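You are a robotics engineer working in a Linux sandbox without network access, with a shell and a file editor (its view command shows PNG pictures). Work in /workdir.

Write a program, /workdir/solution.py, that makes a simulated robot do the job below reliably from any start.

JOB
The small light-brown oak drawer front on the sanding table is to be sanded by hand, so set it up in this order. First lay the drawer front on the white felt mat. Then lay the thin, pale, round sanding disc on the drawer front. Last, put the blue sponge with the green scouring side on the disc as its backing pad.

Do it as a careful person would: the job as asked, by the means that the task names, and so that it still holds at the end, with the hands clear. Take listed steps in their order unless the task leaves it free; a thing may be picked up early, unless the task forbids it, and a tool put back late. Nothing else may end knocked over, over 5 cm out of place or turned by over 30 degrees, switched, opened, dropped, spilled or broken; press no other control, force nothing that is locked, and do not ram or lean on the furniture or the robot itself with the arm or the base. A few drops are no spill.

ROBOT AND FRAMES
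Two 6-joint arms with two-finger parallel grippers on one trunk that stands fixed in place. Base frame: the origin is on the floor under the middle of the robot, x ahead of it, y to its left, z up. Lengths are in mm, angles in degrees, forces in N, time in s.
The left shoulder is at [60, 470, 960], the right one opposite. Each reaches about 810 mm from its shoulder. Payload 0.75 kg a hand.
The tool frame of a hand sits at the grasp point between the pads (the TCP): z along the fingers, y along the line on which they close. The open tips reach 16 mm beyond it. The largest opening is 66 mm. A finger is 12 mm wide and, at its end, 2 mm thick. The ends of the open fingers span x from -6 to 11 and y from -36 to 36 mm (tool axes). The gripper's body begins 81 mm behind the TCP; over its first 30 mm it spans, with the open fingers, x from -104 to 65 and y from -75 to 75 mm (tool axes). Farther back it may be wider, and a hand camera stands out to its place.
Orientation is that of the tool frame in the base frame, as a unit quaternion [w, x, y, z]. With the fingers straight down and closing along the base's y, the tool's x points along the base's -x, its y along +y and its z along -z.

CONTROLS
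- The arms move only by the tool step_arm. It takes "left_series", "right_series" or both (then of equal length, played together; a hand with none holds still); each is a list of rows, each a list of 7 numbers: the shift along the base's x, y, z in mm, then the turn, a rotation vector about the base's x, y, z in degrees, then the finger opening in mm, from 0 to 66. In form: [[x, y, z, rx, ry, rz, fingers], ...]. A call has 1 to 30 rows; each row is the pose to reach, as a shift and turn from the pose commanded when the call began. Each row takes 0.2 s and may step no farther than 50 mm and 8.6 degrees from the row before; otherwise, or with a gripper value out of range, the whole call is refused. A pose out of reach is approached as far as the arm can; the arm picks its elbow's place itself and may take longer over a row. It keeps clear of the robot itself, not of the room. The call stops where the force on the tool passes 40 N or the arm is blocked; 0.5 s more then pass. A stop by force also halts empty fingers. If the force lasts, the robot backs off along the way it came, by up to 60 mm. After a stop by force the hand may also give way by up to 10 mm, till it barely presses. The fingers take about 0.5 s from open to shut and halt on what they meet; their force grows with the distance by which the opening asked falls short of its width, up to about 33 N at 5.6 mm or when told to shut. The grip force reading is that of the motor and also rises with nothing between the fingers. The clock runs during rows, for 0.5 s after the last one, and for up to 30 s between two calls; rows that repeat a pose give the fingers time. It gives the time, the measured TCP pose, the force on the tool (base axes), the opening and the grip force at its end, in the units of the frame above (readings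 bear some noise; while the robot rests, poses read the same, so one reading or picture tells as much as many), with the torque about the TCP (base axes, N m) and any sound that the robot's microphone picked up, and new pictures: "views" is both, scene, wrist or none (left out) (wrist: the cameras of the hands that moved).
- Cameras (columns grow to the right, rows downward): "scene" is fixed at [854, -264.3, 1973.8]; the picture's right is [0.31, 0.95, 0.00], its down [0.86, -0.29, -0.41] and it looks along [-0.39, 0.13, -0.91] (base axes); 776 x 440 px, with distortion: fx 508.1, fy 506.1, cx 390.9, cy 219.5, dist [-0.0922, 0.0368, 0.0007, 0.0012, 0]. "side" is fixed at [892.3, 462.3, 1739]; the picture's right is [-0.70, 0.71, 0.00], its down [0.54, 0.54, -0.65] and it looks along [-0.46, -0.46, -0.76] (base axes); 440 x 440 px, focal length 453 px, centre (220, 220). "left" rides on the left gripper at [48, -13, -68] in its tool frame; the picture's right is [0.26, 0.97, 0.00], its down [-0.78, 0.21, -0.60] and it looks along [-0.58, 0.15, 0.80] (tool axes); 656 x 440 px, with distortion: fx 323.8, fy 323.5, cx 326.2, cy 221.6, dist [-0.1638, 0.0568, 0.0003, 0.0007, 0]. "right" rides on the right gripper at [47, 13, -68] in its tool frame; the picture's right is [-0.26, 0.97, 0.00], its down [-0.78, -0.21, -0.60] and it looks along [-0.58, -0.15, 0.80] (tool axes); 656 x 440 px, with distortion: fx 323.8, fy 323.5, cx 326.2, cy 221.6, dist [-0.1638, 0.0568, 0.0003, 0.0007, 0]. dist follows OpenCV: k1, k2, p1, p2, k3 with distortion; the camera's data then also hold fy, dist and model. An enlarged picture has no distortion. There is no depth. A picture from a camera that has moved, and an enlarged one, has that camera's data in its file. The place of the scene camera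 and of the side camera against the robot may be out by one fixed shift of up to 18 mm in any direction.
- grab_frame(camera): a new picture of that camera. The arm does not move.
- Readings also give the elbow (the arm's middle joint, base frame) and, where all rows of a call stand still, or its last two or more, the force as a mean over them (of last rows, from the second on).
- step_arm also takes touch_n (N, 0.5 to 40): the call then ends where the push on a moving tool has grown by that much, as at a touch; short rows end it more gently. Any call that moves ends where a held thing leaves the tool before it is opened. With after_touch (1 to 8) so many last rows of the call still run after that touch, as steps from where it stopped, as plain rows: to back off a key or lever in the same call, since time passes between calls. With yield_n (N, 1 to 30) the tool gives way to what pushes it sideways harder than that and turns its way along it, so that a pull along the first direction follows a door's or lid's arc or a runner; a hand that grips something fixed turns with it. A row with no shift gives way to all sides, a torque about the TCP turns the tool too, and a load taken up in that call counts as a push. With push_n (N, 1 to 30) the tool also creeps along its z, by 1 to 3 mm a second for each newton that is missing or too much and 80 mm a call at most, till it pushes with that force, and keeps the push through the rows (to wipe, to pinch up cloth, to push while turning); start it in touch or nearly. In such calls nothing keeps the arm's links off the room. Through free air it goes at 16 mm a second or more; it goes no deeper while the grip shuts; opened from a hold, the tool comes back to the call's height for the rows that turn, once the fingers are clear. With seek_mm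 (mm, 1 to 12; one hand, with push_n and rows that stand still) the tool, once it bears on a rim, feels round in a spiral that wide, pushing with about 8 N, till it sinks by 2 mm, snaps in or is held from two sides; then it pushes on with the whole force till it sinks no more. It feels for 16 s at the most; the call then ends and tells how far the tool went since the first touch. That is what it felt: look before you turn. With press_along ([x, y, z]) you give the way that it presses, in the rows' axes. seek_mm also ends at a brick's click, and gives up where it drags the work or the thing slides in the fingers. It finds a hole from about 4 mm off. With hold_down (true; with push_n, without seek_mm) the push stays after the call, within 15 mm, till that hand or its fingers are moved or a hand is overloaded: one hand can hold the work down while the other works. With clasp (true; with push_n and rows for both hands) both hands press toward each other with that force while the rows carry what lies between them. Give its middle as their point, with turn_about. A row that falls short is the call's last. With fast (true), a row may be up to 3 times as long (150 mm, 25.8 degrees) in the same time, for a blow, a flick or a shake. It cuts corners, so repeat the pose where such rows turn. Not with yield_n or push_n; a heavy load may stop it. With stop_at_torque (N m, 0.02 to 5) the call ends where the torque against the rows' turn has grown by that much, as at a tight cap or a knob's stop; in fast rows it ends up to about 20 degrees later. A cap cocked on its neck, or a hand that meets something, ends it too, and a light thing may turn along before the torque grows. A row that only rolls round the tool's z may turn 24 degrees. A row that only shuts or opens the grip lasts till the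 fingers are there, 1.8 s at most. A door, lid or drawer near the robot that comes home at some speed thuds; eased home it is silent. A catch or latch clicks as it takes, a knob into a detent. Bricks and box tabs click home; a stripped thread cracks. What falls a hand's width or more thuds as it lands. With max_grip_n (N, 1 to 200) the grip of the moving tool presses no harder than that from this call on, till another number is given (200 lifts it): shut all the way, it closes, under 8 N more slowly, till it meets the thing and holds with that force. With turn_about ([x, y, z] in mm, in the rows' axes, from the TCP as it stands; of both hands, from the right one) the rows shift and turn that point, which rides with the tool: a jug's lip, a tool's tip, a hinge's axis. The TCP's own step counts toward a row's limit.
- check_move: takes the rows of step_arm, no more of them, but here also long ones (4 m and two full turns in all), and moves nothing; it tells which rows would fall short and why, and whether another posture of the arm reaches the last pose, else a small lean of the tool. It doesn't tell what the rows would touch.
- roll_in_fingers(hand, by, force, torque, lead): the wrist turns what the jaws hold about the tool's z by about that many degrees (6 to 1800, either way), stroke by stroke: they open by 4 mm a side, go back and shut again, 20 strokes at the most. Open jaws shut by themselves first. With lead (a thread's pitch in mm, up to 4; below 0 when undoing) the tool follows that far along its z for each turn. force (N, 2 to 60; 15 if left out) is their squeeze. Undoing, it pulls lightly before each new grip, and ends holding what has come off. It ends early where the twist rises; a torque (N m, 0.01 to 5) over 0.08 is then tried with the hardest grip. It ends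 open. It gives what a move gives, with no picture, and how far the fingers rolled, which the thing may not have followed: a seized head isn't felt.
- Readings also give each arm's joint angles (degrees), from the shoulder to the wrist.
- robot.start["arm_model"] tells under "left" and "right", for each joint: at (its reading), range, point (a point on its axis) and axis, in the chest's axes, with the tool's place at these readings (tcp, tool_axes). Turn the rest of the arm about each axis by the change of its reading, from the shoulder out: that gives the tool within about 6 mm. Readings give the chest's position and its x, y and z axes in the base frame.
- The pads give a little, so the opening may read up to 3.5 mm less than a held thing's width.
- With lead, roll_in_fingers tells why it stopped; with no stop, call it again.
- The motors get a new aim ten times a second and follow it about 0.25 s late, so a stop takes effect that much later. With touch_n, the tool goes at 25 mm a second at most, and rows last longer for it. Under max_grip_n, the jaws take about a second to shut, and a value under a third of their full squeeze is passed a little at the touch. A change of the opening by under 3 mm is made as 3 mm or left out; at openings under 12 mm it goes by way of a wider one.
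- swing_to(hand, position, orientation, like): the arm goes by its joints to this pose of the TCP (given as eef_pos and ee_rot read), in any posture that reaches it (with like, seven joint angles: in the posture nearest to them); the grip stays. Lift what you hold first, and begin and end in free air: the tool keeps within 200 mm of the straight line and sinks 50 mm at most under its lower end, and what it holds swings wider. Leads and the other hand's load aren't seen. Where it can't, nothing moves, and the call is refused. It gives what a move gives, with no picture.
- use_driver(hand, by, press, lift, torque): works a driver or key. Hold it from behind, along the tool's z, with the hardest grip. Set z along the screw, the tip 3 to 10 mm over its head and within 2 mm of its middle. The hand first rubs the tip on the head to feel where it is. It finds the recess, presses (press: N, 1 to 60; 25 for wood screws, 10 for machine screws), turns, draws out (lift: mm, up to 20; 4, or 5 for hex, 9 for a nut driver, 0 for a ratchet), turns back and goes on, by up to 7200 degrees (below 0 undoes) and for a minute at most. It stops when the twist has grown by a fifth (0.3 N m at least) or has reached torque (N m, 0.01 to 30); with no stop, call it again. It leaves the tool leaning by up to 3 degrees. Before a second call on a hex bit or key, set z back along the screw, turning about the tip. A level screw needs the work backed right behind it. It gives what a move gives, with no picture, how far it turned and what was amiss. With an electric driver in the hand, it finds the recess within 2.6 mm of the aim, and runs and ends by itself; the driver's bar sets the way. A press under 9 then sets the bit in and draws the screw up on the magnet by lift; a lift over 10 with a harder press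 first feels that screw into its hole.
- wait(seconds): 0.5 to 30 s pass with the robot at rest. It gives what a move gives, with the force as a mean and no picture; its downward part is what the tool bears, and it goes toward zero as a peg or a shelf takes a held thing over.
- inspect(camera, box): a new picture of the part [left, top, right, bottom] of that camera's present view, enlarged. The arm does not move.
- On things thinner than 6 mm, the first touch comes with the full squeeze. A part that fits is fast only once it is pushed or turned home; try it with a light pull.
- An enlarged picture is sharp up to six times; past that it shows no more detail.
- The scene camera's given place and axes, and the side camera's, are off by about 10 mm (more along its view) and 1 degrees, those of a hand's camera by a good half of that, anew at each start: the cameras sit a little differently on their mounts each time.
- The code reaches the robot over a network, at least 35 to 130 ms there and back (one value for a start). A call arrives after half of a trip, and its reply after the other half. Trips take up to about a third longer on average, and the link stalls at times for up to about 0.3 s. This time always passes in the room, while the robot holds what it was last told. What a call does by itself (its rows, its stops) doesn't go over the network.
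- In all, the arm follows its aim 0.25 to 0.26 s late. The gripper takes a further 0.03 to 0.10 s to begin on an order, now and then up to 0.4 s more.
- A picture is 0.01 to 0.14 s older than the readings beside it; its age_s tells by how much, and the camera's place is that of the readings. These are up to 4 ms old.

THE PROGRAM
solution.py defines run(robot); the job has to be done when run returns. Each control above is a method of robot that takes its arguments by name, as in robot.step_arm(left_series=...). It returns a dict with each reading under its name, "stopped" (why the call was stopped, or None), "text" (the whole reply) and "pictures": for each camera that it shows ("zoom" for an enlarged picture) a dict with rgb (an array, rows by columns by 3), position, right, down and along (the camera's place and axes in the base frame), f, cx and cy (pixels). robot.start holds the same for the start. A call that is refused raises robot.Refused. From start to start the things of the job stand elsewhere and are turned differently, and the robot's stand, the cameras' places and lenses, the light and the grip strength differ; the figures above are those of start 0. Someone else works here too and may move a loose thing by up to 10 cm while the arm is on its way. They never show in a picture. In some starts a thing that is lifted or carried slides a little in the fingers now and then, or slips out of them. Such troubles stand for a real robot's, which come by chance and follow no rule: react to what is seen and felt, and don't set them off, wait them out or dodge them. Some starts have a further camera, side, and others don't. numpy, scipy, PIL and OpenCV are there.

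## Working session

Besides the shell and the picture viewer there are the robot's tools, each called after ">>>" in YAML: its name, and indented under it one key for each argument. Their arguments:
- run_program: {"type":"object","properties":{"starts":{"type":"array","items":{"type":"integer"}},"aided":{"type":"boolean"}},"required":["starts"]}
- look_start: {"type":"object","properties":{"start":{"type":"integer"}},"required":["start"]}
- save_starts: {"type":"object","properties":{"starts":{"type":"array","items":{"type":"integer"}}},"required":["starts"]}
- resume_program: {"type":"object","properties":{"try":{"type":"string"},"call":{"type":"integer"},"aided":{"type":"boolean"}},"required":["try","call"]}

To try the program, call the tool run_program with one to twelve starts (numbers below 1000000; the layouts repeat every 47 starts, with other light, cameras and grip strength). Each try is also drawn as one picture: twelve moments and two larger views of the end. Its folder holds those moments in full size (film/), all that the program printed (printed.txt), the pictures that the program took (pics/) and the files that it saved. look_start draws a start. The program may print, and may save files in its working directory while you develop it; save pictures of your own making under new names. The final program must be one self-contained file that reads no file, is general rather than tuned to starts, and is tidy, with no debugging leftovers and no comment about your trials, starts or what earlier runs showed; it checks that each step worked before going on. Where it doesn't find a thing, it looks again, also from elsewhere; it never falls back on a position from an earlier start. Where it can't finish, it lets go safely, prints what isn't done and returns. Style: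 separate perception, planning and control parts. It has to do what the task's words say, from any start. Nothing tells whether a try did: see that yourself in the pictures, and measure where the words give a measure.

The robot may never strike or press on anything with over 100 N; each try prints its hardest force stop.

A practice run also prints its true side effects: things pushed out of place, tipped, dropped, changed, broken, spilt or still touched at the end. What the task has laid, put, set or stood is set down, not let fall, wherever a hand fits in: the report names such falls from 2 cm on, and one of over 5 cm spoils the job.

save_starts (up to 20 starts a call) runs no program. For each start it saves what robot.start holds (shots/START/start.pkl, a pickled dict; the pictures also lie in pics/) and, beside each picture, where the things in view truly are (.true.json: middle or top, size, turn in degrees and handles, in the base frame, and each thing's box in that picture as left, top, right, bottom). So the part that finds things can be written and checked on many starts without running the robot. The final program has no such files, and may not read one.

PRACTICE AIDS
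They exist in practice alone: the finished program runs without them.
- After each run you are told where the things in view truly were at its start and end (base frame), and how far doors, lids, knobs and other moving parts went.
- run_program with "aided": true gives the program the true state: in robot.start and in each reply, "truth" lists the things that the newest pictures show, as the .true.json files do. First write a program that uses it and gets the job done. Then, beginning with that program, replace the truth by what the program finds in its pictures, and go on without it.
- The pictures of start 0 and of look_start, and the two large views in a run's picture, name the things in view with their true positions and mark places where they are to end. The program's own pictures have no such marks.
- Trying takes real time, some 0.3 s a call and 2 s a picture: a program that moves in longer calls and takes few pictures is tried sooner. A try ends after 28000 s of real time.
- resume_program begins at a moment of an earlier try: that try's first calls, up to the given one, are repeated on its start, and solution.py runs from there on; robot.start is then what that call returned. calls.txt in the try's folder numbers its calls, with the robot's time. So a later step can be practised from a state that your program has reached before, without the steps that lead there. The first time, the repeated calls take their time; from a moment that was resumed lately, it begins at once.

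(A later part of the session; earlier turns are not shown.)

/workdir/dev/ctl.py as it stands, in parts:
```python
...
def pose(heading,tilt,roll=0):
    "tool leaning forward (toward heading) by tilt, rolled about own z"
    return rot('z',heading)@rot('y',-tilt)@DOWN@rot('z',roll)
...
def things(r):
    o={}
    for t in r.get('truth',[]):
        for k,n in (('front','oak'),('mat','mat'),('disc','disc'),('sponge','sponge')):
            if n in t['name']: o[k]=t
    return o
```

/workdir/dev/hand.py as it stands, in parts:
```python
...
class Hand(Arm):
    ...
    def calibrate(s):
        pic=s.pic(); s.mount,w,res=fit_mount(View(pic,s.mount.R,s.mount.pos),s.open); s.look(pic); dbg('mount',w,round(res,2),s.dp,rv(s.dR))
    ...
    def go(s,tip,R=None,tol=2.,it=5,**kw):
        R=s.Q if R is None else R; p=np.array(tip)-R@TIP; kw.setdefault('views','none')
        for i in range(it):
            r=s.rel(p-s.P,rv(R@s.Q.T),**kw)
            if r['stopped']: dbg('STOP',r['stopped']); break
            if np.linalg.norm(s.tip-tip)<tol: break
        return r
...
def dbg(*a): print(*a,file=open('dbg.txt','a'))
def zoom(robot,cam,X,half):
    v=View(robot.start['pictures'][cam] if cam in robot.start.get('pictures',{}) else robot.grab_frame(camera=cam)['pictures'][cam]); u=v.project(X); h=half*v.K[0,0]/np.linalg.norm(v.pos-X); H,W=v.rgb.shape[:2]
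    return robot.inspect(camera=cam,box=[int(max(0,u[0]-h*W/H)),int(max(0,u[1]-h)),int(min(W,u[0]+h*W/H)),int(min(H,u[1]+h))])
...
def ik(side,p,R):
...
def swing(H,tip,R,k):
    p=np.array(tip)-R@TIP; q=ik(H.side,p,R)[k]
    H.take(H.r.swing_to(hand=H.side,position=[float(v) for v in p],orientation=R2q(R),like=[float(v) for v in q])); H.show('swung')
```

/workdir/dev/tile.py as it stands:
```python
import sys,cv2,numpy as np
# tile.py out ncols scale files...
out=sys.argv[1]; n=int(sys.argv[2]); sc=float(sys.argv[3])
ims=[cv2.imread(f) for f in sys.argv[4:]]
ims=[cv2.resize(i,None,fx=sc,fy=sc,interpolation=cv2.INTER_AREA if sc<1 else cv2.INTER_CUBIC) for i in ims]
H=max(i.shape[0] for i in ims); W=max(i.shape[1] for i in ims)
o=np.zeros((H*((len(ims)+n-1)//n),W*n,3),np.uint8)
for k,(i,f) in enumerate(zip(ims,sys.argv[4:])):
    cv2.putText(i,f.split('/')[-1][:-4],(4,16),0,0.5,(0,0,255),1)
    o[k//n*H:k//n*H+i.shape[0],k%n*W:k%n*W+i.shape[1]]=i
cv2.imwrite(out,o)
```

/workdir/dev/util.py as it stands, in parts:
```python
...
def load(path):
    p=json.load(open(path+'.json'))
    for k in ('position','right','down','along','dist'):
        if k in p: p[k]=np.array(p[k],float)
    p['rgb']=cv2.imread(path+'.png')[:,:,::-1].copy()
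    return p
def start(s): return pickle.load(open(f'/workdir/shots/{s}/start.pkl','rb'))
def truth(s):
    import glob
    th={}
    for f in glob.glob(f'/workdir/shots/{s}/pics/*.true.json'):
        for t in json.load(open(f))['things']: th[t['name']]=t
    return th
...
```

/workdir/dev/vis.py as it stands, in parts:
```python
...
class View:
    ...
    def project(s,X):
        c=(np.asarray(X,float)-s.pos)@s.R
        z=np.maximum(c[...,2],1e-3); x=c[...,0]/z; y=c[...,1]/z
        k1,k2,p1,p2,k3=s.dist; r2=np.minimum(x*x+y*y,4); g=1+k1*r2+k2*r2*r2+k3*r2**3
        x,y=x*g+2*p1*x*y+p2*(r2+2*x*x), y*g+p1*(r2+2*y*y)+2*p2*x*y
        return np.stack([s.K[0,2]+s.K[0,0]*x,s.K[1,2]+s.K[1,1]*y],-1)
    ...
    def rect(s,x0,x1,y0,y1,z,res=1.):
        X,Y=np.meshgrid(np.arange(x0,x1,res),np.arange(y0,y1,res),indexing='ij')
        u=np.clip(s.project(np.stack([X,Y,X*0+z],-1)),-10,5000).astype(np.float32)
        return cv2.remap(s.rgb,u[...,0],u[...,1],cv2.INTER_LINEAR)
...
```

>>> run_program:
  starts: [3]
  aided: true

```text
start 3: the program ran to its end; ended at 54 s after 73 calls; force stops 0; side effects: disc is still touched; picture: runs/010_start3/film.png
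truly, at the start (base frame, mm): oak drawer front middle [497.0, -231.0, 930.0], turned 179.0 degrees; clean filter mat middle [460.0, -15.0, 924.0], turned -90.0 degrees; new P240 sanding disc middle [537.0, 225.0, 921.0], turned -136.0 degrees; sponge middle [509.0, 515.0, 936.0]; emergency stop middle [638.0, -841.0, 870.0], slid to 0.0 (shut 0.0, open 6.0); zone selector middle [620.0, -876.0, 859.0], turned to 0.0 degrees (shut 0.0, open 90.0); yellow reset button middle [600.0, -909.0, 853.0], slid to -0.0 (shut 0.0, open 4.0); vacuum selector middle [578.0, -937.0, 855.0], turned to 0.0 degrees (shut 0.0, open 60.0); red stop button middle [560.0, -968.0, 849.0], slid to -0.0 (shut 0.0, open 4.0)
truly, at the end (base frame, mm): oak drawer front middle [497.0, -231.0, 930.0], turned 179.0 degrees; clean filter mat middle [460.0, -15.0, 924.0], turned -90.0 degrees; new P240 sanding disc middle [424.0, 223.0, 972.0], turned -135.0 degrees; sponge middle [509.0, 515.0, 936.0]; emergency stop middle [638.0, -841.0, 870.0], slid to 0.0 (shut 0.0, open 6.0); zone selector middle [620.0, -876.0, 859.0], turned to 0.0 degrees (shut 0.0, open 90.0); yellow reset button middle [600.0, -909.0, 853.0], slid to -0.0 (shut 0.0, open 4.0); vacuum selector middle [578.0, -937.0, 855.0], turned to 0.0 degrees (shut 0.0, open 60.0); red stop button middle [560.0, -968.0, 849.0], slid to -0.0 (shut 0.0, open 4.0)
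truly, parts that move: emergency stop slides from 0 (shut) to 6 (open) mm: 0 at the start, 0 to 0 on the way, 0 at the end; zone selector turns from 0 (shut) to 90 (open) degrees: 0 at the start, 0 to 0 on the way, 0 at the end; yellow reset button slides from 0 (shut) to 4 (open) mm: -0 at the start, -0 to -0 on the way, -0 at the end; vacuum selector turns from 0 (shut) to 60 (open) degrees: 0 at the start, 0 to 0 on the way, 0 at the end; red stop button slides from 0 (shut) to 4 (open) mm: -0 at the start, -0 to -0 on the way, -0 at the end; sander switch slides from 0 (shut) to 10 (open) mm: 0 at the start, 0 to 0 on the way, 0 at the end; fan filter louvre turns from 0 (shut) to 80 (open) degrees: -0 at the start, -0 to -0 on the way, -0 at the end
```

```bash
cd /workdir/runs/010_start3; cat dbg.txt; python ../../dev/tile.py ../../dev/t.png 3 0.7 $(ls pics/*.png | grep -E 'left|zoom' |tail -12)
```

```text
mount [  9.4  -0.3  -1.5 -15.5  -7.5  -2.4] 0.1 [-0.6  1.9  0.1] [-1.1 -0.2 -2.2]
above left t 10.8 tip [614.4 223.5 954. ] z [0.44, -0.0, -0.9] F [ 24.6 -11.9   2.6] T [0.07, 0.34, 0.08] op 36.0 gf 0.0 q [ 28  36  57 -12  64  29] 
on left t 14.9 tip [613.6 225.1 926.6] z [0.44, -0.0, -0.9] F [-8.2  4.9  0.6] T [-0.19, -0.17, -0.11] op 36.0 gf 0.0 q [ 27  37  62 -12  59  30] 
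press left t 15.7 tip [613.9 224.7 924.3] z [0.43, -0.0, -0.9] F [ 4.5 -1.8  5.6] T [0.12, 0.32, 0.04] op 36.0 gf 0.1 q [ 27  37  62 -12  59  30] 
press left t 15.7 tip [613.8 224.  924. ] z [0.43, -0.0, -0.9] F [ 4.5 -1.8  5.6] T [0.12, 0.32, 0.04] op 36.0 gf 0.1 q [ 27  37  62 -12  59  30] 
drag left t 17.2 tip [596.  227.2 922.1] z [0.44, 0.01, -0.9] F [21.7 -8.7  9.4] T [-0.03, 0.08, 0.12] op 36.0 gf 0.0 q [ 28  33  69 -14  55  33] 
{'centre': [532.0, 225.0, 921.0], 'yaw': -136.0, 'tilt': 0, 'foot_top_z': [920.0, 922.0]}
drag left t 18.5 tip [570.9 227.8 922. ] z [0.44, 0.01, -0.9] F [20.5 -7.5  8.3] T [0.1, 0.22, 0.15] op 36.0 gf 0.1 q [ 30  28  77 -15  52  36] 
{'centre': [507.0, 226.0, 921.0], 'yaw': -135.0, 'tilt': 0, 'foot_top_z': [920.0, 922.0]}
drag left t 19.8 tip [546.2 227.3 921.8] z [0.44, 0.01, -0.9] F [19.6 -7.8  7.5] T [0.08, 0.18, 0.17] op 36.0 gf 0.1 q [ 31  24  84 -17  50  39] 
{'centre': [483.0, 225.0, 921.0], 'yaw': -135.0, 'tilt': 0, 'foot_top_z': [920.0, 922.0]}
drag left t 21.1 tip [520.8 226.6 921.7] z [0.44, 0.01, -0.9] F [18.9 -7.6  6.8] T [0.08, 0.18, 0.18] op 36.0 gf 0.1 q [ 33  20  90 -18  49  42] 
{'centre': [458.0, 224.0, 921.0], 'yaw': -135.0, 'tilt': 0, 'foot_top_z': [920.0, 922.0]}
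drag left t 22.3 tip [496.1 226.5 921.4] z [0.44, 0.01, -0.9] F [16.8 -7.8  5.6] T [0.1, 0.21, 0.15] op 36.0 gf 0.0 q [ 35  17  95 -19  48  44] 
{'centre': [433.0, 224.0, 921.0], 'yaw': -135.0, 'tilt': 0, 'foot_top_z': [920.0, 922.0]}
drag left t 23.2 tip [487.1 226.2 921.4] z [0.44, 0.01, -0.9] F [15.2 -8.1  5.9] T [0.06, 0.16, 0.13] op 36.0 gf 0.0 q [ 36  16  97 -20  47  46] 
{'centre': [424.0, 224.0, 921.0], 'yaw': -135.0, 'tilt': 0, 'foot_top_z': [920.0, 922.0]}
[422. 224. 921.]
swung left t 30.0 tip [ 351.7  220.7 1041.3] z [1.0, 0.0, -0.03] F [  5.8 -11.3  -4.7] T [0.05, 0.18, -0.3] op 39.9 gf 0.0 q [ 73  -2 139  78 -77  47] 
look left t 30.0 tip [ 349.   210.2 1044.4] z [1.0, -0.05, -0.01] F [  5.8 -11.3  -4.7] T [0.05, 0.18, -0.3] op 39.9 gf 0.0 q [ 73  -2 139  78 -77  47] 
[ -1.8 -10.6   3.1] [ 0.4  2.4 -2.7]
look left t 34.4 tip [343.6 222.1 995.9] z [1.0, -0.01, -0.01] F [-4.5  8.4  1.2] T [0.08, -0.22, 0.14] op 39.9 gf 0.1 q [ 74   6 142  78 -82  56] 
[ -2.1 -11.8   1. ] [ 0.1  2.5 -2.8]
look left t 36.1 tip [338.7 222.4 962.7] z [1.0, 0.0, -0.0] F [ 2.4 -3.4  6.9] T [0.04, 0.28, -0.22] op 39.9 gf 0.1 q [ 74  14 143  78 -85  64] 
[ -2.7 -12.2  -0.7] [-0.1  2.5 -2.9]
low left t 38.8 tip [339.3 223.7 919.5] z [1.0, 0.0, -0.0] F [-3.   6.1 -0.5] T [-0.03, -0.2, -0.05] op 30.1 gf 0.1 q [ 74  24 142  77 -87  73] 
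{'centre': [422.0, 224.0, 921.0], 'yaw': -135.0, 'tilt': 0, 'foot_top_z': [920.0, 922.0]}
in left t 41.3 tip [384.6 222.8 921.5] z [1.0, -0.0, 0.0] F [-4.1  4.1  6. ] T [0.0, -0.32, 0.11] op 30.1 gf 0.1 q [ 65  24 139  68 -84  72] 
{'centre': [422.0, 224.0, 921.0], 'yaw': -135.0, 'tilt': 0, 'foot_top_z': [920.0, 922.0]}
shut left t 43.3 tip [385.1 222.6 922. ] z [1.0, -0.0, 0.0] F [-3.7  7.3  8.4] T [0.03, 0.03, 0.0] op 1.0 gf 27.9 q [ 65  24 139  68 -84  72] 
{'centre': [423.0, 224.0, 921.0], 'yaw': -135.0, 'tilt': 0, 'foot_top_z': [919.0, 923.0]}
up left t 44.8 tip [385.5 221.4 933. ] z [1.0, -0.0, -0.01] F [  3.9  -8.7 -11.6] T [0.0, -0.35, 0.02] op 1.0 gf 28.3 q [ 65  21 139  68 -82  68] 
{'centre': [423.0, 223.0, 932.0], 'yaw': -135.0, 'tilt': 1, 'foot_top_z': [930.0, 934.0]}
up left t 46.2 tip [385.5 221.  952.1] z [1.0, -0.0, -0.01] F [  3.7  -8.8 -11.5] T [-0.02, -0.35, 0.04] op 1.0 gf 28.6 q [ 65  17 139  69 -81  64] 
{'centre': [423.0, 222.0, 952.0], 'yaw': -135.0, 'tilt': 1, 'foot_top_z': [950.0, 954.0]}
up left t 47.7 tip [386.1 221.7 971.3] z [1.0, -0.0, -0.01] F [  1.4  -5.8 -10.3] T [0.01, -0.33, 0.07] op 1.0 gf 28.3 q [ 65  13 139  69 -79  60] 
{'centre': [424.0, 223.0, 972.0], 'yaw': -135.0, 'tilt': 1, 'foot_top_z': [969.0, 974.0]}
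wait left t 53.5 tip [386.3 222.  972.2] z [1.0, -0.0, -0.01] F [ 1.7 -4.7 -8.7] T [0.02, -0.23, 0.01] op 1.0 gf 27.9 q [ 64  13 139  70 -79  60] 
{'centre': [424.0, 223.0, 972.0], 'yaw': -135.0, 'tilt': 1, 'foot_top_z': [970.0, 975.0]}
```

View /workdir/dev/t.png

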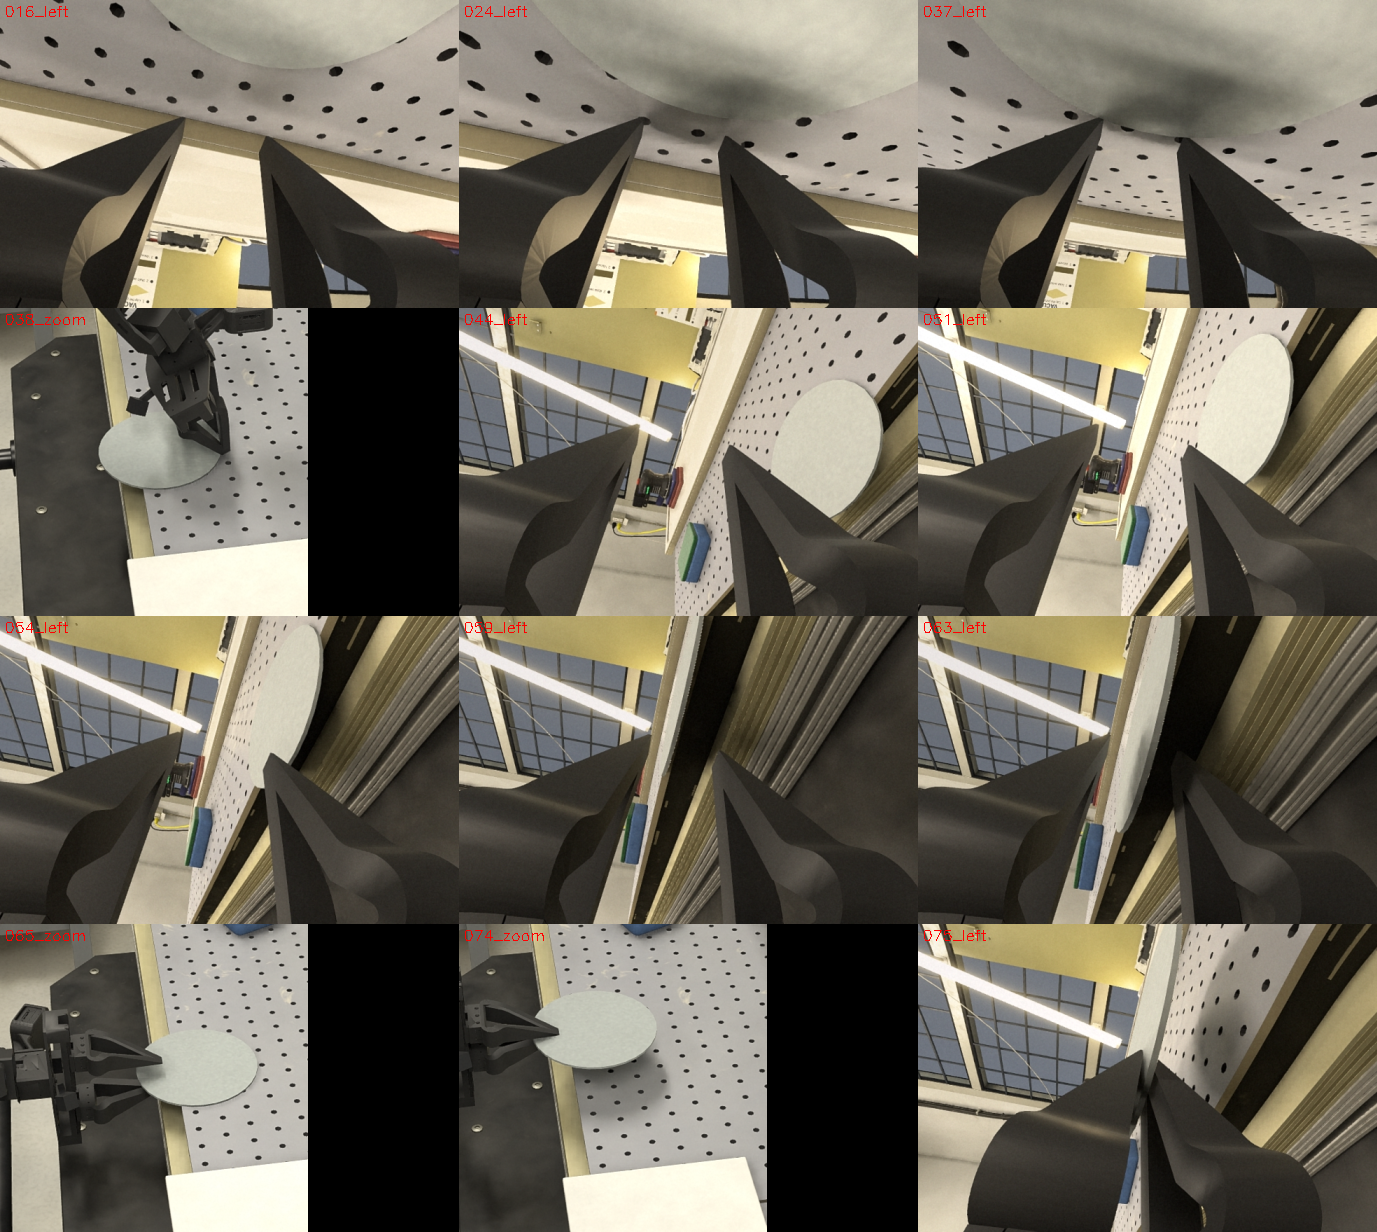

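```bash
cd /workdir; cat dev/a.py | head -60; cat > dev/b.py <<'E'
import sys; sys.path.insert(0,'/workdir/dev')
from hand import *; import util
V=pickle.load(open('/workdir/dev/views.pkl','rb'))
np.set_printoptions(precision=2)
rows=[]
for v,org,s,cam in V:
    t=util.truth(s); g=lambda k:[x for n,x in t.items() if k in n][0]
    def col(c,z,r):
        im=v.rect(c[0]-r,c[0]+r,c[1]-r,c[1]+r,z).reshape(-1,3).astype(float); return np.median(im,0)
    T=col((org[0]+200,org[1]-60),920,40)
    o=[]
    for k,z,r in (('oak',936,50),('mat',928,50),('disc',922,35),('sponge',952,18)):
        c=np.log(col(g(k)['centre'],z,r)+1)-np.log(T+1); o+=[c[0]-c[1],c[2]-c[1],c.mean()]
    rows.append(list(T)+o)
rows=np.array(rows)
for p in (0,5,25,50,75,95,100): print(p,np.percentile(rows,p,axis=0))
for s in range(34):
    t=util.truth(s); sp=[x for n,x in t.items() if 'sponge' in n][0]; C=np.array(sp['corners'])[:,:2]
    e=[C[1]-C[0],C[2]-C[1]]; L=[np.linalg.norm(x) for x in e]; a=e[int(np.argmax(L))]
    d=np.array(sp['centre'][:2])-[60,470]
    print(s,np.round(sorted(L)),'dist',round(np.hypot(*d)),'rel yaw',round((np.degrees(np.arctan2(a[1],a[0])-np.arctan2(d[1],d[0]))+90)%180-90),end=' | ' if s%3<2 else '\n')
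E
python dev/b.py
```

```text
from hand import *; from util import start
for s in (0,5):
  r=start(s)
  for side in ('left','right'): print(r[side+'_joint angles'],ik(side,r[side+'_eef_pos'],q2R(r[side+'_ee_rot']))[0])
for x in (335,435):
  for y in (-360,-230,-115,35):
    for h in (0,25): print('right',x,y,h,*[q[[0,1,3,4,5,6]].round() for q in ik('right',[x,y,930],level('right',h))])
for x,y,h in ((375,200,0),(375,200,-30),(475,200,-30),(410,20,-45),(460,-80,-45),(510,-30,-45),(500,60,-60),(510,-60,-90)): print('left',x,y,h,*[q[[0,1,3,4,5,6]].round() for q in ik('left',[x,y,930],level('left',h))])
0 [140.   142.   134.     0.15  -0.46  -0.21  -0.07  -0.06   0.12  -0.04  -0.04  -0.07  -0.6   -0.51  -0.93]
5 [151.6  146.8  137.     0.2   -0.46  -0.19  -0.03  -0.06   0.17  -0.03  -0.04  -0.04  -0.59  -0.49  -0.9 ]
25 [164.   162.   153.     0.21  -0.45  -0.13  -0.01  -0.05   0.26  -0.03  -0.04   0.01  -0.57  -0.48  -0.82]
50 [179.   173.   164.     0.22  -0.44  -0.11   0.    -0.04   0.29  -0.03  -0.03   0.03  -0.56  -0.46  -0.8 ]
75 [193.5  187.5  175.5    0.22  -0.43  -0.1    0.01  -0.02   0.31  -0.03  -0.03   0.05  -0.49  -0.41  -0.72]
95 [209.1  205.4  197.     0.23  -0.41  -0.08   0.01   0.04   0.33  -0.02  -0.03   0.07  -0.33  -0.3   -0.51]
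100 [238.   231.   213.     0.23  -0.39  -0.05   0.02   0.09   0.34  -0.02  -0.03   0.1   -0.27  -0.27  -0.48]
0 [61. 89.] dist 508 rel yaw -49 | 1 [61. 90.] dist 488 rel yaw 1 | 2 [60. 89.] dist 453 rel yaw 73
3 [60. 90.] dist 451 rel yaw -72 | 4 [60. 89.] dist 443 rel yaw -46 | 5 [60. 89.] dist 412 rel yaw -62
6 [60. 90.] dist 448 rel yaw 64 | 7 [60. 90.] dist 502 rel yaw 37 | 8 [60. 90.] dist 600 rel yaw -81
9 [60. 89.] dist 499 rel yaw 20 | 10 [60. 90.] dist 457 rel yaw 39 | 11 [60. 89.] dist 479 rel yaw 7
12 [60. 89.] dist 473 rel yaw -15 | 13 [60. 89.] dist 646 rel yaw 54 | 14 [60. 90.] dist 495 rel yaw 48
15 [60. 90.] dist 475 rel yaw 0 | 16 [59. 89.] dist 430 rel yaw 88 | 17 [59. 90.] dist 397 rel yaw 88
18 [60. 89.] dist 512 rel yaw -87 | 19 [60. 90.] dist 434 rel yaw 56 | 20 [59. 90.] dist 577 rel yaw 76
21 [60. 89.] dist 436 rel yaw 83 | 22 [60. 89.] dist 377 rel yaw 64 | 23 [60. 90.] dist 435 rel yaw -77
24 [60. 89.] dist 618 rel yaw 6 | 25 [60. 89.] dist 555 rel yaw -66 | 26 [60. 90.] dist 456 rel yaw 70
27 [59. 89.] dist 474 rel yaw 33 | 28 [61. 90.] dist 409 rel yaw -41 | 29 [59. 90.] dist 433 rel yaw -52
30 [60. 89.] dist 631 rel yaw -86 | 31 [59. 89.] dist 581 rel yaw -56 | 32 [60. 90.] dist 531 rel yaw -26
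33 [60. 89.] dist 485 rel yaw -56 | 
```

```bash
cd /workdir; cat > dev/c.py <<'E'
import sys; sys.path.insert(0,'/workdir/dev')
from hand import *; import util
np.set_printoptions(precision=2)
run,s,side=sys.argv[1],int(sys.argv[2]),sys.argv[3]
org,log=pickle.load(open(f'runs/{run}/log.pkl','rb'))
st=util.start(s); P=np.array(st[side+'_eef_pos']); R=q2R(st[side+'_ee_rot']); qp=np.array(st[side+'_joint angles'])
J=[0,1,3,4,5,6]
for sd,rows,kw,r in log:
    if rows is None: continue
    P=P+rows[-1][:3]; R=Rot.from_rotvec(np.radians(rows[-1][3:6])).as_matrix()@R
    p=np.array(r[side+'_eef_pos']); Rm=q2R(r[side+'_ee_rot']); qm=np.array(r[side+'_joint angles'])
    if np.linalg.norm(p-P)>60: break
    f=lambda p,R:min(ik(side,p,R),key=lambda q:abs(q-qm).sum())
    qc=f(P,R); q=f(p,Rm)
    print('e',(qc-q)[J],'dq',(q-qp)[J],'dP',np.round(P-p,1),'F',r[side+'_ft_force']); qp=q
E
python dev/c.py 010_start3 3 left; python dev/c.py 009_start3 3 left | head -14; python - <<'E'
import pickle
d=pickle.load(open('/workdir/shots/3/start.pkl','rb')); print(d['arm_model']['left'])
E
```

```text
e [-0.2   0.84 -1.95  0.22  1.02 -0.01] dq [ -0.43  33.78 -45.33  -0.12  10.95  -0.52] dP [1.8 0.3 2.4] F [-23.1, 10.5, -13.7]
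e [ 0.14  0.91 -1.09 -0.37  0.09  0.2 ] dq [  3.72   4.15  10.5   -9.83 -37.26   2.58] dP [ 3.  -1.8 -2.3] F [3.3, -2.1, 5.9]
e [ 0.26  1.02 -1.71 -0.56  0.83  0.33] dq [ 0.21  0.39  0.7  -0.51 -1.26  0.37] dP [ 2.3 -2.  -0.3] F [-7.0, 4.1, 2.1]
e [ 0.27  0.8  -1.95 -0.58  1.03  0.37] dq [ 0.11  0.35 -0.39 -0.18  0.54  0.08] dP [ 2.1 -2.   3.3] F [-22.1, 13.3, -7.1]
e [ 0.19  0.49 -2.03 -0.22  1.1   0.41] dq [ 0.09  0.08 -0.14 -0.38  0.13  0.01] dP [ 1.7 -2.1  6.8] F [-10.0, 7.0, -2.9]
e [ 0.05  0.17 -2.08  0.11  1.04 -0.15] dq [ 0.05  0.02 -0.05  0.03  0.14  0.62] dP [ 1.9 -1.8 10.4] F [0.1, -0.8, -0.6]
e [-0.05 -0.7  -1.33 -0.13  0.75  0.13] dq [-0.1  -0.13  8.09 -0.16 -7.66  1.81] dP [ 2.3  0.1 15.1] F [18.6, -9.8, 2.0]
e [-0.06 -1.18 -1.47 -0.16  0.84  0.25] dq [-0.1   0.    0.21 -0.21 -0.09  0.11] dP [ 2.5  0.3 21. ] F [1.7, -0.6, -4.7]
e [ 0.06 -1.55 -1.58 -0.23  0.79  0.32] dq [-0.14 -0.08 -0.09  0.02  0.16  0.06] dP [ 2.3 -0.9 25.8] F [-2.1, 1.6, -8.2]
e [ 0.17 -1.99 -1.03 -0.23  0.27  0.33] dq [ 0.02  0.06 -0.64 -0.05  0.47  0.05] dP [ 1.4 -1.8 27.5] F [10.8, -5.2, -3.2]
e [ 0.03 -1.79 -0.88  0.19  0.64 -0.18] dq [ 0.24 -0.67  0.45 -0.42 -0.91  0.54] dP [-0.1 -0.7 23.7] F [24.6, -11.9, 2.6]
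e [-0.1  -1.38 -0.56  0.17  0.19 -0.27] dq [-0.01 -0.03  4.71 -0.07 -4.13  0.9 ] dP [ 1.7 -0.2 17.8] F [18.9, -12.0, 0.7]
e [-0.17 -0.6  -1.46  0.09  0.89 -0.35] dq [-0.07 -0.07  0.72  0.06 -0.96 -0.04] dP [ 3.3  0.4 14.7] F [0.6, -1.6, -2.1]
e [-0.    0.27 -2.2  -0.23  1.03 -0.04] dq [-0.24 -0.05 -0.23  0.24  0.59 -0.41] dP [ 5.  -1.4 10.4] F [-14.6, 7.3, -4.9]
e [ 0.14  0.67 -1.7  -0.3   0.67  0.28] dq [ 0.03  0.47 -1.24 -0.24  0.51 -0.01] dP [ 3.6 -2.2  3.4] F [-19.9, 9.9, -3.6]
e [ 0.14  1.08 -1.98  0.02  1.33  0.05] dq [ 0.13 -0.03  0.81 -0.39 -1.03  0.57] dP [ 2.3 -2.4 -0.1] F [-8.2, 4.9, 0.6]
e [ 0.14  0.93 -1.37 -0.1   0.77  0.19] dq [ 0.    0.28 -0.08  0.04 -0.1   0.02] dP [ 1.9 -2.  -1.8] F [4.5, -1.8, 5.6]
e [ 0.55 -0.03 -0.25  0.66  1.05 -0.32] dq [ 0.91 -4.09  7.72 -1.86 -3.68  3.  ] dP [-5.1 -5.1  0.2] F [21.7, -8.7, 9.4]
e [ 0.64 -0.01 -0.27  0.64  0.95 -0.36] dq [ 1.34 -4.52  7.65 -1.13 -2.6   2.63] dP [-5.  -5.7  0.3] F [20.5, -7.5, 8.3]
e [ 0.61 -0.06 -0.27  0.82  1.05 -0.54] dq [ 1.59 -4.08  6.78 -1.4  -2.27  2.88] dP [-5.3 -5.2  0.5] F [19.6, -7.8, 7.5]
e [ 0.6  -0.15 -0.09  0.63  0.75 -0.31] dq [ 1.73 -3.77  5.95 -1.08 -1.43  2.63] dP [-4.9 -4.5  0.6] F [18.9, -7.6, 6.8]
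e [ 0.62 -0.3   0.11  0.66  0.53 -0.29] dq [ 1.86 -3.49  5.41 -1.35 -1.12  3.  ] dP [-5.3 -4.3  0.9] F [16.8, -7.8, 5.6]
e [ 0.57 -0.27  0.06  0.7   0.53 -0.38] dq [ 0.74 -1.25  1.88 -0.5  -0.37  1.17] dP [-4.9 -4.   0.9] F [15.2, -8.1, 5.9]
e [-0.17  0.18 -1.17  0.39  0.5  -0.32] dq [ 0.1  -0.   -1.5   1.21  1.99 -1.77] dP [ 3.7 -1.6  4.8] F [-10.3, 6.6, -1.6]
e [-0.1  -1.38 -1.38  0.22  0.79 -0.03] dq [-0.07 -1.03 -5.93  2.04  8.07 -3.45] dP [ 2.5 -1.  19.5] F [0.0, -0.8, -8.0]
e [-0.06 -1.19 -1.96  0.    1.31 -0.25] dq [ -0.03  -1.31 -13.19   2.02  13.87  -4.08] dP [-0.   1.1 21.4] F [-0.5, 0.2, -6.9]
e [-0.2   0.84 -1.95  0.22  1.02 -0.01] dq [ -0.43  33.78 -45.33  -0.12  10.95  -0.52] dP [1.8 0.3 2.4] F [-23.1, 10.5, -13.7]
e [ 0.17 -0.08 -0.6  -0.37  0.12  0.34] dq [  4.77  -0.08  17.98  -2.94 -26.69   2.69] dP [ 1.2 -1.   4.3] F [9.3, -5.4, 5.3]
e [ 0.18 -0.41 -0.89 -0.37  0.52  0.04] dq [ 0.38 -0.06  0.67 -0.61 -0.83  0.8 ] dP [ 0.6 -0.7  8.8] F [10.1, -4.9, 5.1]
e [ 0.11 -0.74 -1.25 -0.28  0.94 -0.11] dq [ 0.06  0.02  0.04 -0.09 -0.01 -0.16] dP [ 0.3 -0.3 13.8] F [17.9, -8.4, 4.8]
e [ 0.01 -1.05 -1.36 -0.09  0.52 -0.26] dq [ 0.04 -0.   -0.28 -0.09  0.86  0.01] dP [ 1.7 -0.7 17.5] F [-6.4, 4.3, -9.0]
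e [-0.09 -1.35 -1.3   0.21  0.63 -0.3 ] dq [-0.   -0.02 -0.16 -0.11 -0.55 -0.1 ] dP [ 0.9 -0.3 19.9] F [20.1, -10.5, 3.5]
e [-0.09 -1.49 -0.58  0.07  0.21  0.38] dq [-0.17 -0.47  7.5   0.38 -7.13  0.5 ] dP [ 1.4 -0.1 17.2] F [21.7, -12.0, 1.9]
e [-0.09 -1.16 -0.87 -0.04  0.47  0.21] dq [ 0.01 -0.08  0.36 -0.02 -0.41  0.84] dP [ 1.9  0.2 15.7] F [15.2, -8.3, 1.7]
e [-0.06 -0.56 -0.41 -0.04  0.11  0.14] dq [-0.08  0.    2.05 -0.17 -2.5   0.33] dP [ 1.5 -0.1  7.6] F [12.7, -6.7, 3.5]
e [ 0.01  0.22 -0.69 -0.03  0.32  0.06] dq [-0.03 -0.06  0.54 -0.01 -0.49  0.01] dP [ 1.6 -0.8  1.8] F [7.7, -4.0, 4.3]
e [ 0.1   0.61 -0.97 -0.08  0.55  0.01] dq [-0.03  0.41 -0.04  0.06 -0.01 -0.03] dP [ 1.5 -1.5 -0.5] F [-11.7, 6.6, -1.1]
e [ 0.04  0.83 -1.34  0.05  0.83 -0.14] dq [ 0.16  0.19  0.07 -0.18 -0.04  0.09] dP [ 2.  -1.6 -0.6] F [-9.3, 4.2, -1.4]
e [ 0.04  1.05 -0.67  0.14  0.14 -0.1 ] dq [-0.01 -0.01  0.12 -0.12 -0.31  0.04] dP [ 1.3 -1.7 -6.2] F [9.7, -5.8, 15.6]
e [ 0.6   0.64 -0.01  0.62  0.96 -0.18] dq [ 0.85 -4.25  7.23 -0.78 -3.95  1.78] dP [-6.6 -4.7 -6.5] F [20.8, -7.5, 13.1]
{'at': [23.93, -1.82, 0.0, 83.77, -0.05, 98.69, 23.81], 'range': [[-175.0, 175.0], [-104.0, 70.0], [0.0, 0.0], [2.0, 178.0], [-175.0, 175.0], [-105.0, 126.0], [-175.0, 175.0]], 'point': [[60.0, 470.0, -48.0], [60.0, 470.0, 0.0], [60.0, 470.0, 0.0], [105.7, 449.7, 301.7], [286.7, 369.4, 329.7], [377.2, 329.2, 343.7], [376.2, 329.8, 239.0]], 'axis': [[0.0, 0.0, -1.0], [0.4057, 0.914, 0.0], [0.0, 0.0, 0.0], [0.4057, 0.914, 0.0], [-0.905, 0.4017, -0.14], [0.4055, 0.9141, 0.0009], [0.01, -0.0054, 0.9999]], 'slides': [False, False, False, False, False, False, False], 'tcp': [375.3, 330.3, 144.0], 'tool_axes': [[-1.0, 0.0012, 0.0092], [0.0013, 1.0, 0.0054], [-0.0092, 0.0054, -0.9999]]}
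```

```bash
cd /workdir; cat > solution.py <<'E'
import sys; sys.path.insert(0,'/workdir/dev')
from hand import *
def run(robot):
    log=[]
    th=things(robot.start); m=th['mat']['centre']; org=(m[0]-61.5,m[1]+22)
    H=Hand(robot,'left',log,org)
    H.go([org[0]+110,250,1070],pose(0,0),it=1); H.calibrate()
    out=[]
    for cam in ('side','scene'):
      v=View(robot.start['pictures'][cam]); tip=np.array([org[0]+120,200,1100.])
      d=(tip+[-80,0,40]-v.pos); d/=np.linalg.norm(d)
      z=np.cross(d,[0,0,1.]); z/=np.linalg.norm(z); z*=np.sign(z[0]) if cam=='scene' else -np.sign(z[1])
      for k,(x,g) in enumerate(((-d,0),(-d,66),(np.cross(d,z),0))):
        if cam=='scene' and k<2 or cam=='side' and k==2: continue
        R=np.c_[-x,np.cross(z,-x),z]
        if k==2 and R[2,0]>0: R=R@rot('z',180)
        try: swing(H,tip,R,0)
        except Exception as e: dbg(e); continue
        H.rel([0,0,0],grip=g,hold=4,views='none')
        out.append((cam,H.p,H.R,H.open,zoom(robot,cam,H.p-60*H.R[:,2],150)['pictures']['zoom']))
    pickle.dump(out,open('log.pkl','wb'))
E
```

```text
(no output)
```

>>> run_program:
  starts: [3]
  aided: true

```text
start 3: the program ran to its end; ended at 15 s after 11 calls; force stops 0; side effects: none; picture: runs/011_start3/film.png
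truly, at the start (base frame, mm): oak drawer front middle [497.0, -231.0, 930.0], turned 179.0 degrees; clean filter mat middle [460.0, -15.0, 924.0], turned -90.0 degrees; new P240 sanding disc middle [537.0, 225.0, 921.0], turned -136.0 degrees; sponge middle [509.0, 515.0, 936.0]; emergency stop middle [638.0, -841.0, 870.0], slid to 0.0 (shut 0.0, open 6.0); zone selector middle [620.0, -876.0, 859.0], turned to 0.0 degrees (shut 0.0, open 90.0); yellow reset button middle [600.0, -909.0, 853.0], slid to -0.0 (shut 0.0, open 4.0); vacuum selector middle [578.0, -937.0, 855.0], turned to 0.0 degrees (shut 0.0, open 60.0); red stop button middle [560.0, -968.0, 849.0], slid to -0.0 (shut 0.0, open 4.0)
truly, at the end (base frame, mm): oak drawer front middle [497.0, -231.0, 930.0], turned 179.0 degrees; clean filter mat middle [460.0, -15.0, 924.0], turned -90.0 degrees; new P240 sanding disc middle [537.0, 225.0, 921.0], turned -136.0 degrees; sponge middle [509.0, 515.0, 936.0]; emergency stop middle [638.0, -841.0, 870.0], slid to 0.0 (shut 0.0, open 6.0); zone selector middle [620.0, -876.0, 859.0], turned to 0.0 degrees (shut 0.0, open 90.0); yellow reset button middle [600.0, -909.0, 853.0], slid to -0.0 (shut 0.0, open 4.0); vacuum selector middle [578.0, -937.0, 855.0], turned to 0.0 degrees (shut 0.0, open 60.0); large cabinet door middle [837.0, 393.0, 930.0], turned -90.0 degrees; red stop button middle [560.0, -968.0, 849.0], slid to -0.0 (shut 0.0, open 4.0)
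truly, parts that move: emergency stop slides from 0 (shut) to 6 (open) mm: 0 at the start, 0 to 0 on the way, 0 at the end; zone selector turns from 0 (shut) to 90 (open) degrees: 0 at the start, 0 to 0 on the way, 0 at the end; yellow reset button slides from 0 (shut) to 4 (open) mm: -0 at the start, -0 to -0 on the way, -0 at the end; vacuum selector turns from 0 (shut) to 60 (open) degrees: 0 at the start, 0 to 0 on the way, 0 at the end; red stop button slides from 0 (shut) to 4 (open) mm: -0 at the start, -0 to -0 on the way, -0 at the end
```

```bash
cd /workdir/runs/011_start3; cat dbg.txt; cat > ../../dev/d.py <<'E'
import sys; sys.path.insert(0,'/workdir/dev')
from hand import *
out=pickle.load(open('log.pkl','rb')); ims=[]
for cam,p,R,o,pic in out:
    v=View(pic); im=cv2.resize(np.clip((pic['rgb'][:,:,::-1]/255.)**0.6*255,0,255).astype(np.uint8),None,fx=1.5,fy=1.5,interpolation=cv2.INTER_CUBIC)
    ax=1 if abs(R[:,0]@v.R[:,2])>0.7 else 0
    for a in range(-100,101,25):
        for z in (15.5,-10,-35,-60,-85,-110,-135,-160,-185):
            X=np.zeros(3); X[ax]=a; X[2]=z; u=v.project(p+R@X)*1.5
            cv2.circle(im,tuple(int(x) for x in u),2,(0,0,255) if a else (0,255,0),-1)
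    ims.append(im)
cv2.imwrite('/workdir/dev/t.png',np.hstack(ims))
E
python ../../dev/d.py
```

```text
mount [  9.5  -0.3  -1.5 -15.9  -8.2  -2.8] 0.1 [-0.8  1.8 -0. ] [-1.1 -0.2 -2.3]
swung left t 5.2 tip [ 521.9  200.5 1081.2] z [1.0, -0.1, -0.01] F [ 10.2 -11.3  -3.3] T [-0.02, -0.07, 0.22] op 66.1 gf 0.1 q [  46    8  114 -121   48   74] 
swung left t 8.0 tip [ 521.   200.  1081.1] z [0.99, -0.1, -0.01] F [ 9.3 -6.9 -1.8] T [-0.02, 0.25, -0.18] op 0.0 gf 21.9 q [  46    8  114 -121   48   74] 
swung left t 12.9 tip [ 519.6  202.6 1092.5] z [0.57, 0.82, -0.01] F [-13.7  20.4  -2. ] T [0.04, -0.07, -0.3] op 66.1 gf 0.1 q [ 53  45  52 -88 107 157] Traceback (most recent call last):
  File "/workdir/runs/011_start3/../../dev/d.py", line 12, in <module>
    cv2.imwrite('/workdir/dev/t.png',np.hstack(ims))
                                     ~~~~~~~~~^^^^^
    return _nx.concatenate(arrs, 1, dtype=dtype, casting=casting)
           ~~~~~~~~~~~~~~~^^^^^^^^^^^^^^^^^^^^^^^^^^^^^^^^^^^^^^^
ValueError: all the input array dimensions except for the concatenation axis must match exactly, but along dimension 0, the array at index 0 has size 660 and the array at index 2 has size 664
```

View /workdir/dev/t.png

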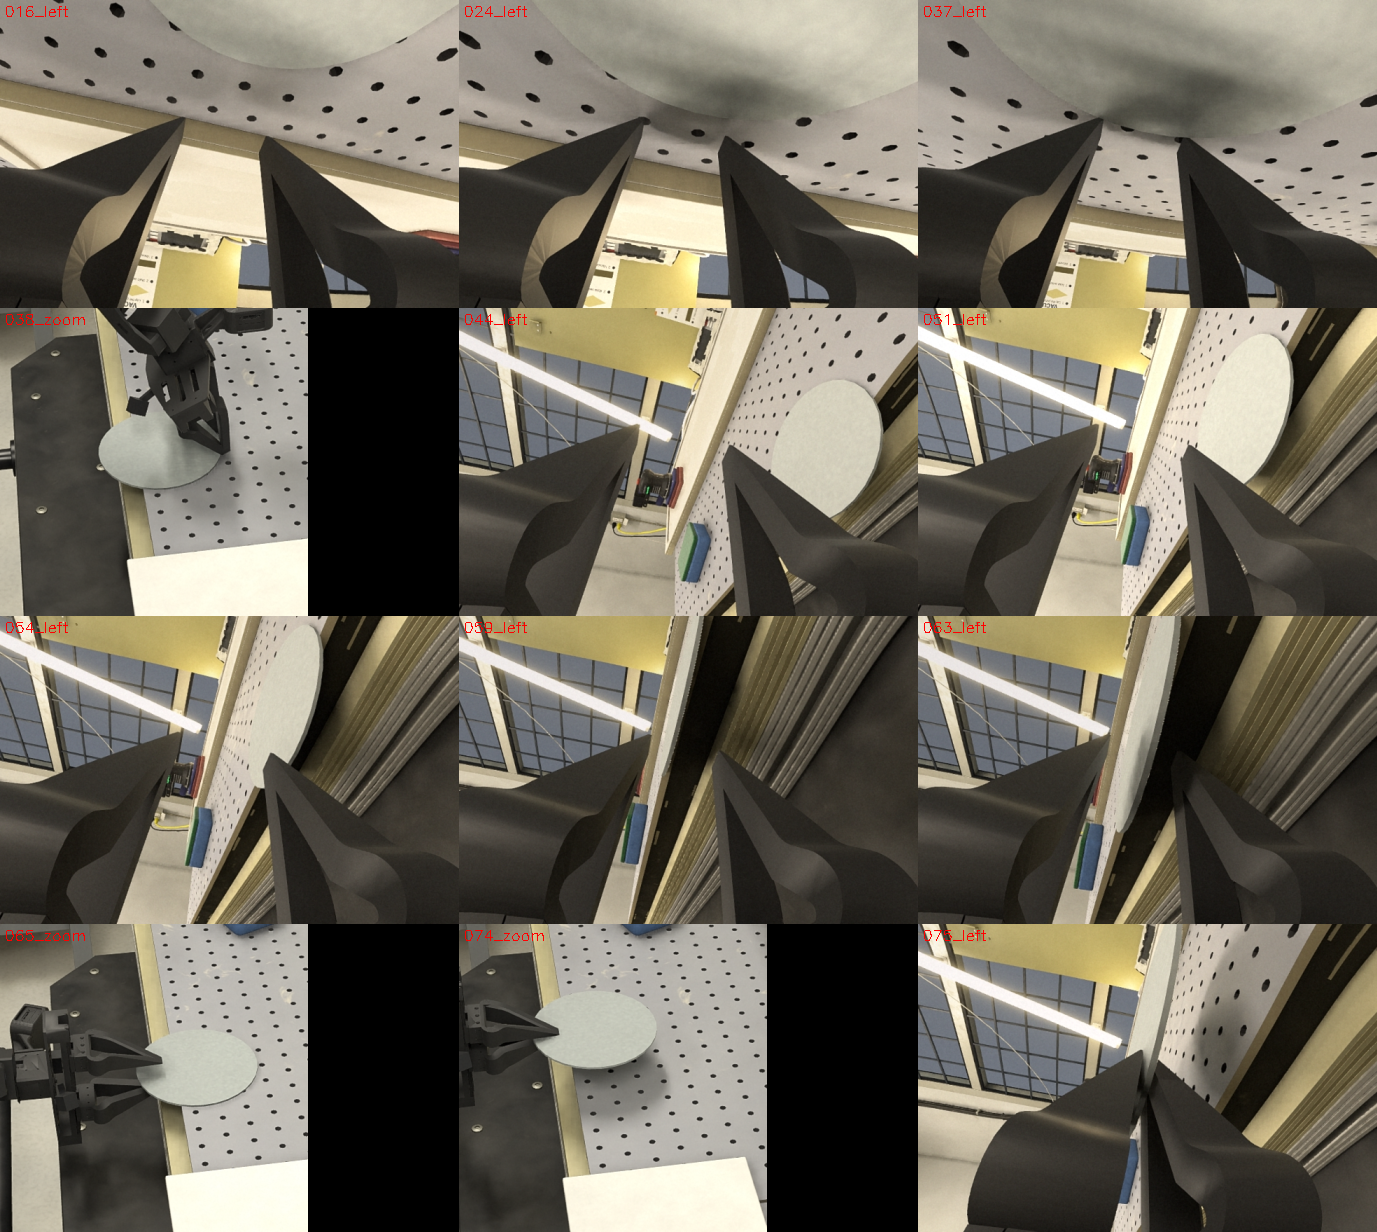

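```bash
cd /workdir/runs/011_start3; sed -i 's/np.hstack(ims)/np.hstack([i[:660,max(0,i.shape[1]\/\/2-330):i.shape[1]\/\/2+330] for i in ims])/' ../../dev/d.py; python ../../dev/d.py
```

```text
(no output)
```

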